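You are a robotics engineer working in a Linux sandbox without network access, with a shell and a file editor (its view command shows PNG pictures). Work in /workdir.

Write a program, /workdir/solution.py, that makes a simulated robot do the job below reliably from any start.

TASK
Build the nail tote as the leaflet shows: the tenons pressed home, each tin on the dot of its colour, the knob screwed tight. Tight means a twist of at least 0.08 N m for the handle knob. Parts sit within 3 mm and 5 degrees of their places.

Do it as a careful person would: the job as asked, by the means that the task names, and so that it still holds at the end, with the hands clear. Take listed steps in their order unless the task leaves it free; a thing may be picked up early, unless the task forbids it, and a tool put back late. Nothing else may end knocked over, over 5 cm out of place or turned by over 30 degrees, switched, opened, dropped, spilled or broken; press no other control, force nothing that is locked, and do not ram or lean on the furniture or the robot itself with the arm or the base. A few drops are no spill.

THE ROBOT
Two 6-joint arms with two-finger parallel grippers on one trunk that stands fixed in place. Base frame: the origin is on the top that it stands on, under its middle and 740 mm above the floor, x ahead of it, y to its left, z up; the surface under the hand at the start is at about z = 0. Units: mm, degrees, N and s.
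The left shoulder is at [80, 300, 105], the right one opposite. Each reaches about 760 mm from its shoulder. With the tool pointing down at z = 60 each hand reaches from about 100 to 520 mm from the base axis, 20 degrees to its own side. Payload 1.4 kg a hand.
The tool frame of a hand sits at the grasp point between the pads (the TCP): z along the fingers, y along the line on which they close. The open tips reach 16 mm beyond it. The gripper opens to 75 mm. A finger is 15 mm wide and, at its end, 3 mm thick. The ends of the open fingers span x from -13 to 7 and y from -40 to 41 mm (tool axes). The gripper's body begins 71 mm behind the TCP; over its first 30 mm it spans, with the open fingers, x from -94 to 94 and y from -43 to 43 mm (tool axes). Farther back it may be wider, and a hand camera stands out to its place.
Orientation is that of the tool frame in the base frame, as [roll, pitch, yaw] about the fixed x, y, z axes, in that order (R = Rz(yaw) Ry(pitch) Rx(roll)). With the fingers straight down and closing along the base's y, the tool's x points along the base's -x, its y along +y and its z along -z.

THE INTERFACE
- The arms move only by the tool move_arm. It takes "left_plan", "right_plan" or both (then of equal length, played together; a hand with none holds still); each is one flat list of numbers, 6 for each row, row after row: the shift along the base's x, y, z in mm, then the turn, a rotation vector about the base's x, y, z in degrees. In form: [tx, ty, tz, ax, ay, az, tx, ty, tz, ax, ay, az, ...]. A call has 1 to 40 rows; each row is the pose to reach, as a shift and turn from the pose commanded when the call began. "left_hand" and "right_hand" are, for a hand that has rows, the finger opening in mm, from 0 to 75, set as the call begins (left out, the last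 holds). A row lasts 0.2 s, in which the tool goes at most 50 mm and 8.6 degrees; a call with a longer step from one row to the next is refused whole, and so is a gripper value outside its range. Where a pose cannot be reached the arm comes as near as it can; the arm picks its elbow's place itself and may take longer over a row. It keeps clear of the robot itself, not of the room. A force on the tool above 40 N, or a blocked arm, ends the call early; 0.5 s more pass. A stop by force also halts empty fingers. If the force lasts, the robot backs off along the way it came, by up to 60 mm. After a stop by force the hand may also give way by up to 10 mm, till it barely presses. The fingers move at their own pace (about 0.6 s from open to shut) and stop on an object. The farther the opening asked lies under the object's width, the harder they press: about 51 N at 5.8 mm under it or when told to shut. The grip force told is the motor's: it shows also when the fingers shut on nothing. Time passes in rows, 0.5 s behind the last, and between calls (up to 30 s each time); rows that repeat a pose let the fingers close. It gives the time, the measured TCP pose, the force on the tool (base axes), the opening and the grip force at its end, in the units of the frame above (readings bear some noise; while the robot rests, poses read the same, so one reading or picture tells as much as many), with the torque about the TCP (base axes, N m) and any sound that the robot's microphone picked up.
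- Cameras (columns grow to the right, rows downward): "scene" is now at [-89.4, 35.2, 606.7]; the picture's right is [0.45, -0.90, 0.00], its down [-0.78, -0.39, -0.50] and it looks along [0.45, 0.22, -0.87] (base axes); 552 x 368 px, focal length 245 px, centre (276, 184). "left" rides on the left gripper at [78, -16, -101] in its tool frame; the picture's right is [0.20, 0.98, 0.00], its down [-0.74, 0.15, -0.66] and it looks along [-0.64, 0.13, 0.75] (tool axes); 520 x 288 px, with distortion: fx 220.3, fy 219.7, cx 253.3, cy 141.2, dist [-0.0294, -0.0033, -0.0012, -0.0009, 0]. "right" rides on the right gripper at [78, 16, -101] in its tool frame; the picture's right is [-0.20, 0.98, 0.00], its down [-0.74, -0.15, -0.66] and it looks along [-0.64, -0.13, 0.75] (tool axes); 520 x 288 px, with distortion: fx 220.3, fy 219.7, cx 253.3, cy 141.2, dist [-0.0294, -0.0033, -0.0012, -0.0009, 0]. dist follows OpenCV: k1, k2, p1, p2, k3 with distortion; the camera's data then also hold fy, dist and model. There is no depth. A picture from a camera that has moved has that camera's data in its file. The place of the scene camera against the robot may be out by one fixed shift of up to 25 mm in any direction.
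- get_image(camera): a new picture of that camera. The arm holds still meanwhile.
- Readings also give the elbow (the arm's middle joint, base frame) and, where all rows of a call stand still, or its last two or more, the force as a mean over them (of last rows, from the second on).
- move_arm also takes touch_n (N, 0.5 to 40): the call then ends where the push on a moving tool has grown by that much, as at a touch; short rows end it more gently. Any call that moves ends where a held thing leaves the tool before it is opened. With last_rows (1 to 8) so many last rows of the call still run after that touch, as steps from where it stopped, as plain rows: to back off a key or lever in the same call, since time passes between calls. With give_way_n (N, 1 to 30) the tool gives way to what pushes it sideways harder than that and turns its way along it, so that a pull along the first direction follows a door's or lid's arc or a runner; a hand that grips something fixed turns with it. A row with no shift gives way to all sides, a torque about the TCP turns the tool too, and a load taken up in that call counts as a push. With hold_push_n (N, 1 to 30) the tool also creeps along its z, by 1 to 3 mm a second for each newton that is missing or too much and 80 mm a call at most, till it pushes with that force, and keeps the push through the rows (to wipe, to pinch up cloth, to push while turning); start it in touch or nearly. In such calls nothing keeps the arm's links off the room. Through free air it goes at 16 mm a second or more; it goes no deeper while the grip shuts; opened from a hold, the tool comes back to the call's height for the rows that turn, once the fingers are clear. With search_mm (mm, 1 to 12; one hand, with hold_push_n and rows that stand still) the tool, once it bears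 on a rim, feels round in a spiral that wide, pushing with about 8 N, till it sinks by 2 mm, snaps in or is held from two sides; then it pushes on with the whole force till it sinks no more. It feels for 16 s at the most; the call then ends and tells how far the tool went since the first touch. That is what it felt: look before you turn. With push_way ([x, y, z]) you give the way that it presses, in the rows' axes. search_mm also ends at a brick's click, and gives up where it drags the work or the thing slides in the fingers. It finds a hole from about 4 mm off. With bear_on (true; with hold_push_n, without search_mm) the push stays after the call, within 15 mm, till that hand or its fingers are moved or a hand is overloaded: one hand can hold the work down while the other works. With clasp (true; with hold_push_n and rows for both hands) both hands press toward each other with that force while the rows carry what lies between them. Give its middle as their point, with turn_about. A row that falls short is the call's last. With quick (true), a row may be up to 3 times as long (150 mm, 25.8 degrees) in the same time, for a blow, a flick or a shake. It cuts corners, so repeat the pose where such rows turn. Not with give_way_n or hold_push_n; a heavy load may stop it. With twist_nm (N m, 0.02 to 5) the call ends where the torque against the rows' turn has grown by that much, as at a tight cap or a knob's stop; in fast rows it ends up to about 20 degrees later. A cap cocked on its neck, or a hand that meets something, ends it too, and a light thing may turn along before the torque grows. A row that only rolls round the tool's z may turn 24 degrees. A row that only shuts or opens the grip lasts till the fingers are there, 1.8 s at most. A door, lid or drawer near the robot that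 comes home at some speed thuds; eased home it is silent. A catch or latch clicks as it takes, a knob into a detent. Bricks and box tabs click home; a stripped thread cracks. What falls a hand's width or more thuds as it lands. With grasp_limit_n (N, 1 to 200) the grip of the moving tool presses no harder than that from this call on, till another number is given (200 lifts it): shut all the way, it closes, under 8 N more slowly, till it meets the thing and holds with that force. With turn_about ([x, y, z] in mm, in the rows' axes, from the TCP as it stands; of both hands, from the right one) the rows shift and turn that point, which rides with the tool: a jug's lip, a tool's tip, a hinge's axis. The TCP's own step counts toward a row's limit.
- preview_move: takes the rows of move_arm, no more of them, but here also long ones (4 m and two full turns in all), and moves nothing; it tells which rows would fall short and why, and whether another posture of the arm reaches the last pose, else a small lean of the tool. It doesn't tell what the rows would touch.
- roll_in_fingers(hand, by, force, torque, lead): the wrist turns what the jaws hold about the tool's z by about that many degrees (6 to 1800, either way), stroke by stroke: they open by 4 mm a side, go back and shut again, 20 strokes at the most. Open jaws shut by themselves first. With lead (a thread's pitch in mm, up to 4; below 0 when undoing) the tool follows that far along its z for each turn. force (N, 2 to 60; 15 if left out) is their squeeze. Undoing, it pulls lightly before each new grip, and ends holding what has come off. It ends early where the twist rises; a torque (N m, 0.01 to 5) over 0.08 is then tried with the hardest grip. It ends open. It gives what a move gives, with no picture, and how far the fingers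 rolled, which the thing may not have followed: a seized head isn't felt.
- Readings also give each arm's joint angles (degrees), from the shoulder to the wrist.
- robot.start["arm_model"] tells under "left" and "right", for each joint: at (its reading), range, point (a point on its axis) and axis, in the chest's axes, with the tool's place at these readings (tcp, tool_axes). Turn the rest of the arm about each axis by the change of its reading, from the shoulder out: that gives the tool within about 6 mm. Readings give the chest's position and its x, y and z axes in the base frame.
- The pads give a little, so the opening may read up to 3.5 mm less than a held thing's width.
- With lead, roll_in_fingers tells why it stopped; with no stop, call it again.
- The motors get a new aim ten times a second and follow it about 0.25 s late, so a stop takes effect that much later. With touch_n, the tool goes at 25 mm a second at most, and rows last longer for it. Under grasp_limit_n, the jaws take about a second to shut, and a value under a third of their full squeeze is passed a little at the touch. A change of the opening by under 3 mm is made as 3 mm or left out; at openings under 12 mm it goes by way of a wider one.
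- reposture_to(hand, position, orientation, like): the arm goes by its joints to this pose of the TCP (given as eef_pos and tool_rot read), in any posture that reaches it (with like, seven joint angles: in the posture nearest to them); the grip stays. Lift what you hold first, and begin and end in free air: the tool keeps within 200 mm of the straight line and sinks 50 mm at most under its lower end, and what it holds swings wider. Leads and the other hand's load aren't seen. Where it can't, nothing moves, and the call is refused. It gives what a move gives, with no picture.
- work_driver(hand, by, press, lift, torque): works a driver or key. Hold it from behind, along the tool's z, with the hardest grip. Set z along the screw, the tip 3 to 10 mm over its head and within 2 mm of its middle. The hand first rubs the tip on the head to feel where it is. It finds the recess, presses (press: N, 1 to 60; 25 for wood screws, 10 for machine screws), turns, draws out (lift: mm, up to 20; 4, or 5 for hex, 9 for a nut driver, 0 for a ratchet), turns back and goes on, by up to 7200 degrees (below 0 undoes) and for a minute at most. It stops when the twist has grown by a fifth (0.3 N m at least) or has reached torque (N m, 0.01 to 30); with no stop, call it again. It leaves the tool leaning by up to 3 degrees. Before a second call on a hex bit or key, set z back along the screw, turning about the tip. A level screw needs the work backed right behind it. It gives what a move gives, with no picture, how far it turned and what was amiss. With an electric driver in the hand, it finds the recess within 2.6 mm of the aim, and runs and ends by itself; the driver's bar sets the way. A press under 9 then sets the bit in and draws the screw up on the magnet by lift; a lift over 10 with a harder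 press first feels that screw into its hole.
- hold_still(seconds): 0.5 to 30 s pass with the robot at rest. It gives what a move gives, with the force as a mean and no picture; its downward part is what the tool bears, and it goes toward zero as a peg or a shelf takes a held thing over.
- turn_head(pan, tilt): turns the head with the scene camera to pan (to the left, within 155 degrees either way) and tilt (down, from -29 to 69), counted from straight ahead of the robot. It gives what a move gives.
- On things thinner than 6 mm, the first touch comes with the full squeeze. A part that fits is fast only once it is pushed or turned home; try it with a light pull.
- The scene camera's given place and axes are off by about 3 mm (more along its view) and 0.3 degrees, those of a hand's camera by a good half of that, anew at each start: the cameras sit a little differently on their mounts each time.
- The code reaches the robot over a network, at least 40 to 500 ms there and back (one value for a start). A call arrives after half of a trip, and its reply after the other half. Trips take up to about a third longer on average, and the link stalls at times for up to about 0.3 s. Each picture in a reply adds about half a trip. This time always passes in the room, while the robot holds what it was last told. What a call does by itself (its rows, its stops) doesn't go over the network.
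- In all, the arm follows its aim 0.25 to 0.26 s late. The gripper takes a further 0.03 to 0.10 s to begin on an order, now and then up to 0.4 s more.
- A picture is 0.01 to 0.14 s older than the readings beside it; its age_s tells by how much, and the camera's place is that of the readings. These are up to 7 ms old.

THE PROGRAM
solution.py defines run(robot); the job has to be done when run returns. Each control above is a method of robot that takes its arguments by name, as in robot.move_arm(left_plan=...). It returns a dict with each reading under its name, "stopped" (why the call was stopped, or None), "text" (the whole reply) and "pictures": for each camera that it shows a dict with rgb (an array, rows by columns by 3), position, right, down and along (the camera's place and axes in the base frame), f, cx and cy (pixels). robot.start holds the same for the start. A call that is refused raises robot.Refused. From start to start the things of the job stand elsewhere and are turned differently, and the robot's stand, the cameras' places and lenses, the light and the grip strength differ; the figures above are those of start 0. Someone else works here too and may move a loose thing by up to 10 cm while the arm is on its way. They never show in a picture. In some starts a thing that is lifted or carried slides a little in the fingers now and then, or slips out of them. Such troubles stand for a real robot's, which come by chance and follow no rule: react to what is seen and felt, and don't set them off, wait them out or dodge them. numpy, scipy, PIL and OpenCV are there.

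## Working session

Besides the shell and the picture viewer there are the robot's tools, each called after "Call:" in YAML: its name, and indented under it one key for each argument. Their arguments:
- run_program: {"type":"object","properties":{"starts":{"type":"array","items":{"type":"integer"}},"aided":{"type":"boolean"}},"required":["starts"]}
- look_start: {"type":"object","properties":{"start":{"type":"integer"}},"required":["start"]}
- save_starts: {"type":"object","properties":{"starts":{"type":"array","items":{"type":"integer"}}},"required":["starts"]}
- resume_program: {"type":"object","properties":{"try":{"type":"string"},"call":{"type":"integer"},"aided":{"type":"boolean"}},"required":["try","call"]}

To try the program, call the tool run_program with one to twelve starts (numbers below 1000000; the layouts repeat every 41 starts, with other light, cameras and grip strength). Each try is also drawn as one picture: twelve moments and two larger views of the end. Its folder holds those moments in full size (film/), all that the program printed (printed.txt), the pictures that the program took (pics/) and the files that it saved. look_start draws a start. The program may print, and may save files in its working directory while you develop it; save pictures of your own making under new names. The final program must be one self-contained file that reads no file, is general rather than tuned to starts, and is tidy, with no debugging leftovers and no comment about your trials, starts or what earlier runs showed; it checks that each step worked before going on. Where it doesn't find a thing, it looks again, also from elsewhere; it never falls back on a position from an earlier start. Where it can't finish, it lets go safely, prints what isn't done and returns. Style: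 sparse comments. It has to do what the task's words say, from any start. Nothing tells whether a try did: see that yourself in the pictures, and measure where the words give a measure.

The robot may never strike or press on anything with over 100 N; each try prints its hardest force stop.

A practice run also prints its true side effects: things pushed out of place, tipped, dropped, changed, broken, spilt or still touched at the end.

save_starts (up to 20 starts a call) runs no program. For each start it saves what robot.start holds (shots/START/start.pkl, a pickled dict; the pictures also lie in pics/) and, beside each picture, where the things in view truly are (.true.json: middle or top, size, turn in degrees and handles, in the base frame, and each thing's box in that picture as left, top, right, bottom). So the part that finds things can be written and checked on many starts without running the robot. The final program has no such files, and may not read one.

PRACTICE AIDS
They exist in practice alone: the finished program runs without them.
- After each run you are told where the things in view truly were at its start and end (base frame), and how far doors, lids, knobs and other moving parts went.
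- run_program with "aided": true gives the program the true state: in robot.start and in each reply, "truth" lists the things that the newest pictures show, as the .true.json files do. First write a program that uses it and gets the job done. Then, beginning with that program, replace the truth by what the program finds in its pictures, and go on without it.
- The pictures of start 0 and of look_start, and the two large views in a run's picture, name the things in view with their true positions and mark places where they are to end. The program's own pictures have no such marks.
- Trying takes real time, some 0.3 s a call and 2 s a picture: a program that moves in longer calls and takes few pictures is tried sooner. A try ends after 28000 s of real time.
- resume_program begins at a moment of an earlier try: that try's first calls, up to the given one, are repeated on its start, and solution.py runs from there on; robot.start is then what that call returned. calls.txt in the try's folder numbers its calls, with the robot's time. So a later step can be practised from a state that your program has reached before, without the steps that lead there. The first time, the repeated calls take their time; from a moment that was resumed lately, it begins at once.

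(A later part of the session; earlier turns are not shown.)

View /tmp/a.jpg

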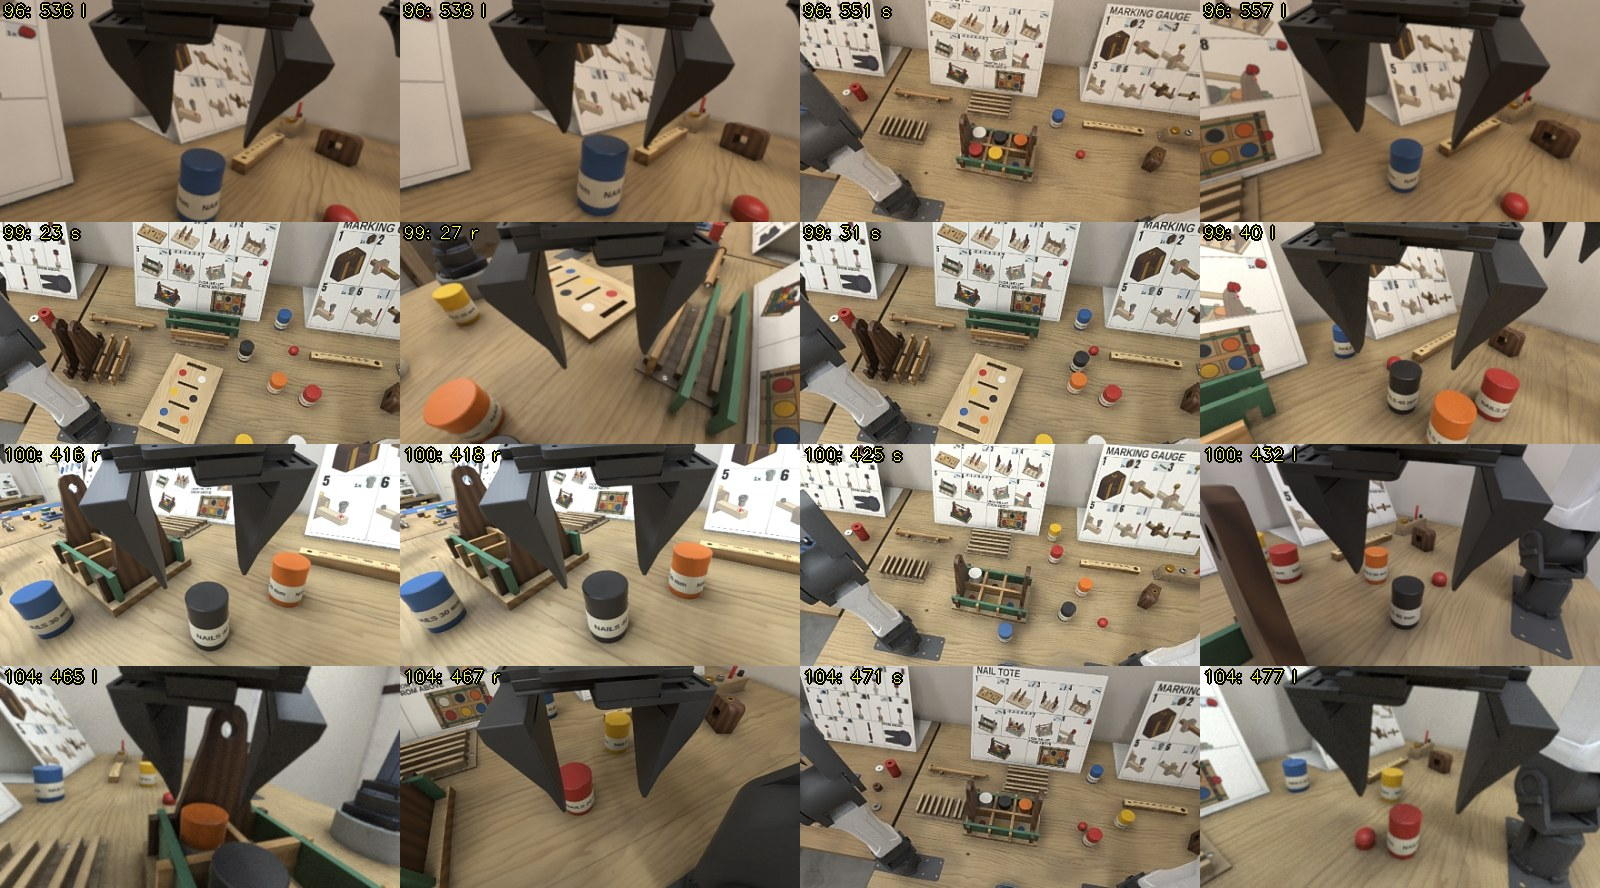

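View /tmp/b.jpg

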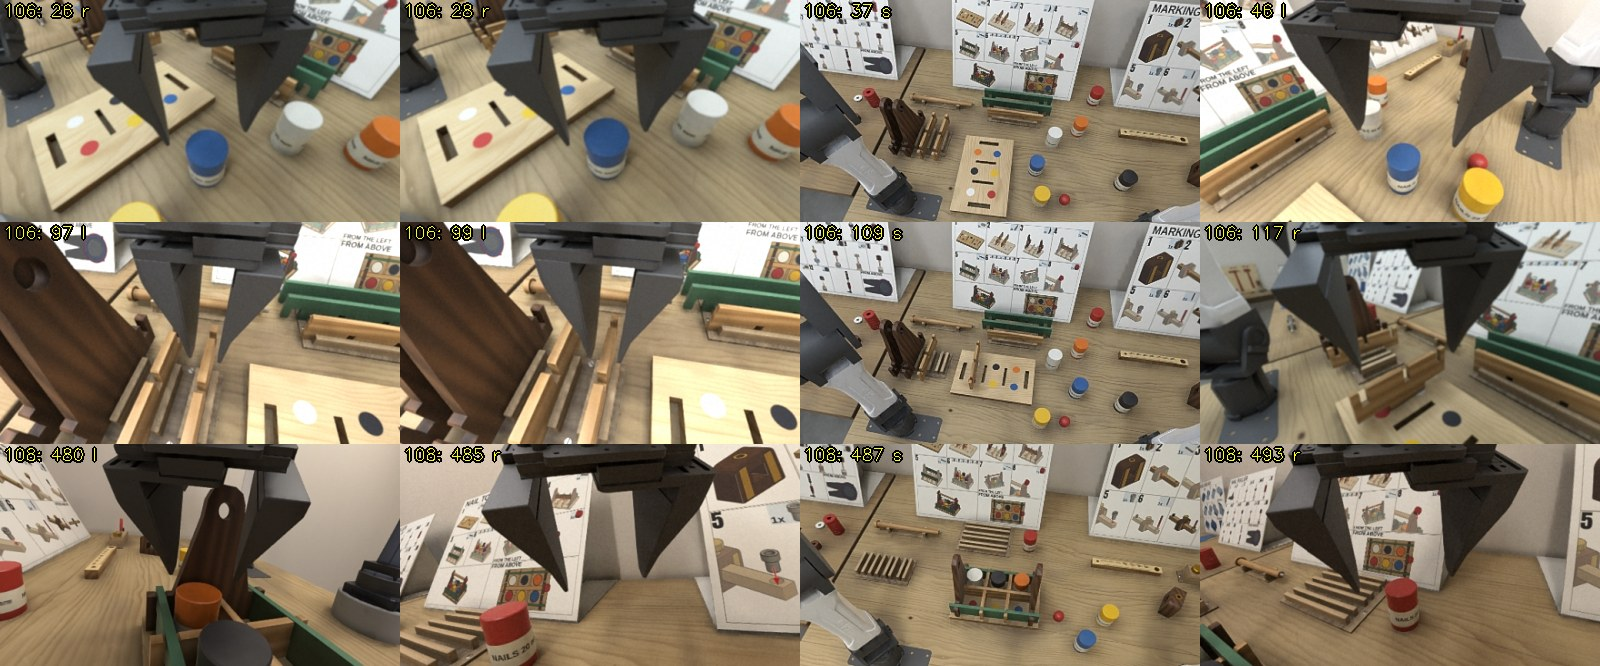

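View /tmp/c.jpg

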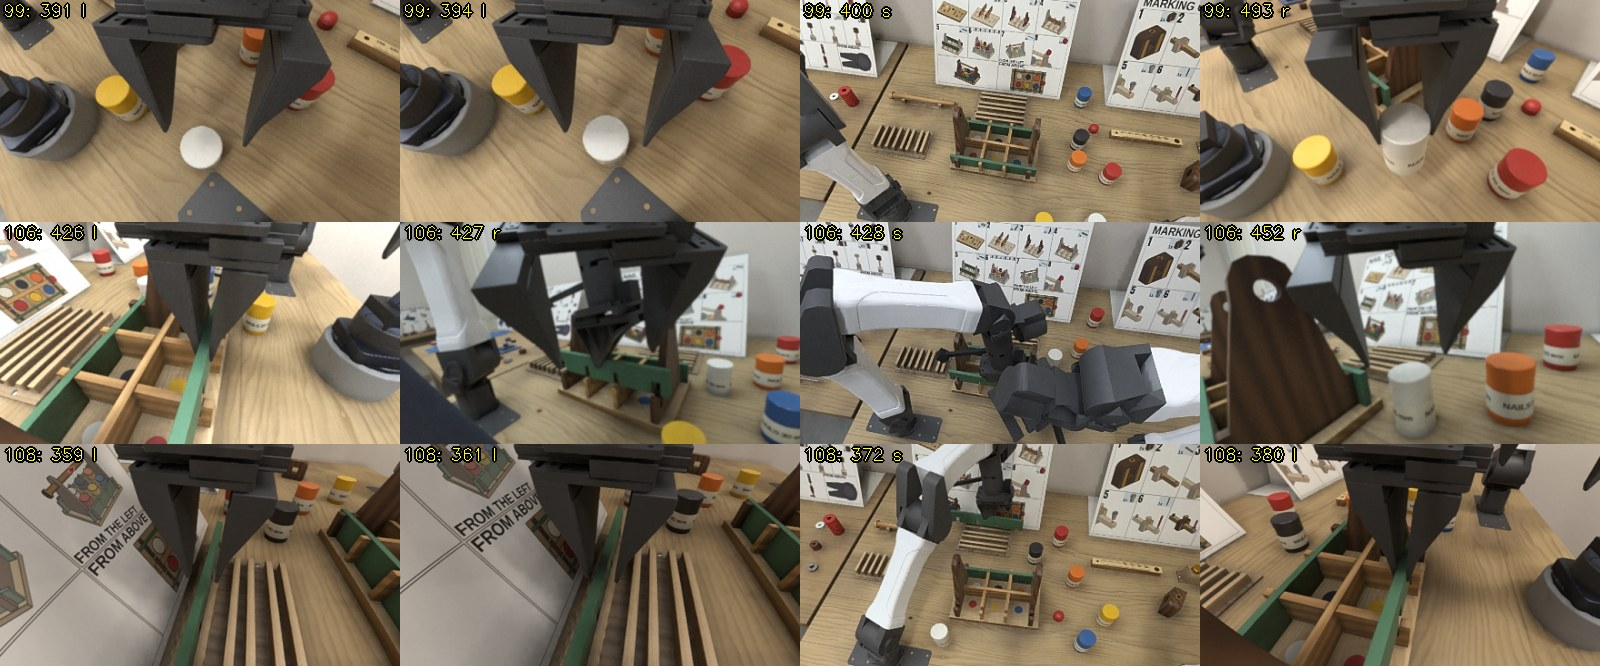

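```bash
cd /workdir && cmp solution.py /tmp/final_v2.py && echo identical && python3 -m py_compile solution.py && echo compiles && wc -l solution.py && grep -nE "open\(|pickle|np\.load|imread|truth" solution.py | head
```

```text
identical
compiles
2889 solution.py
```

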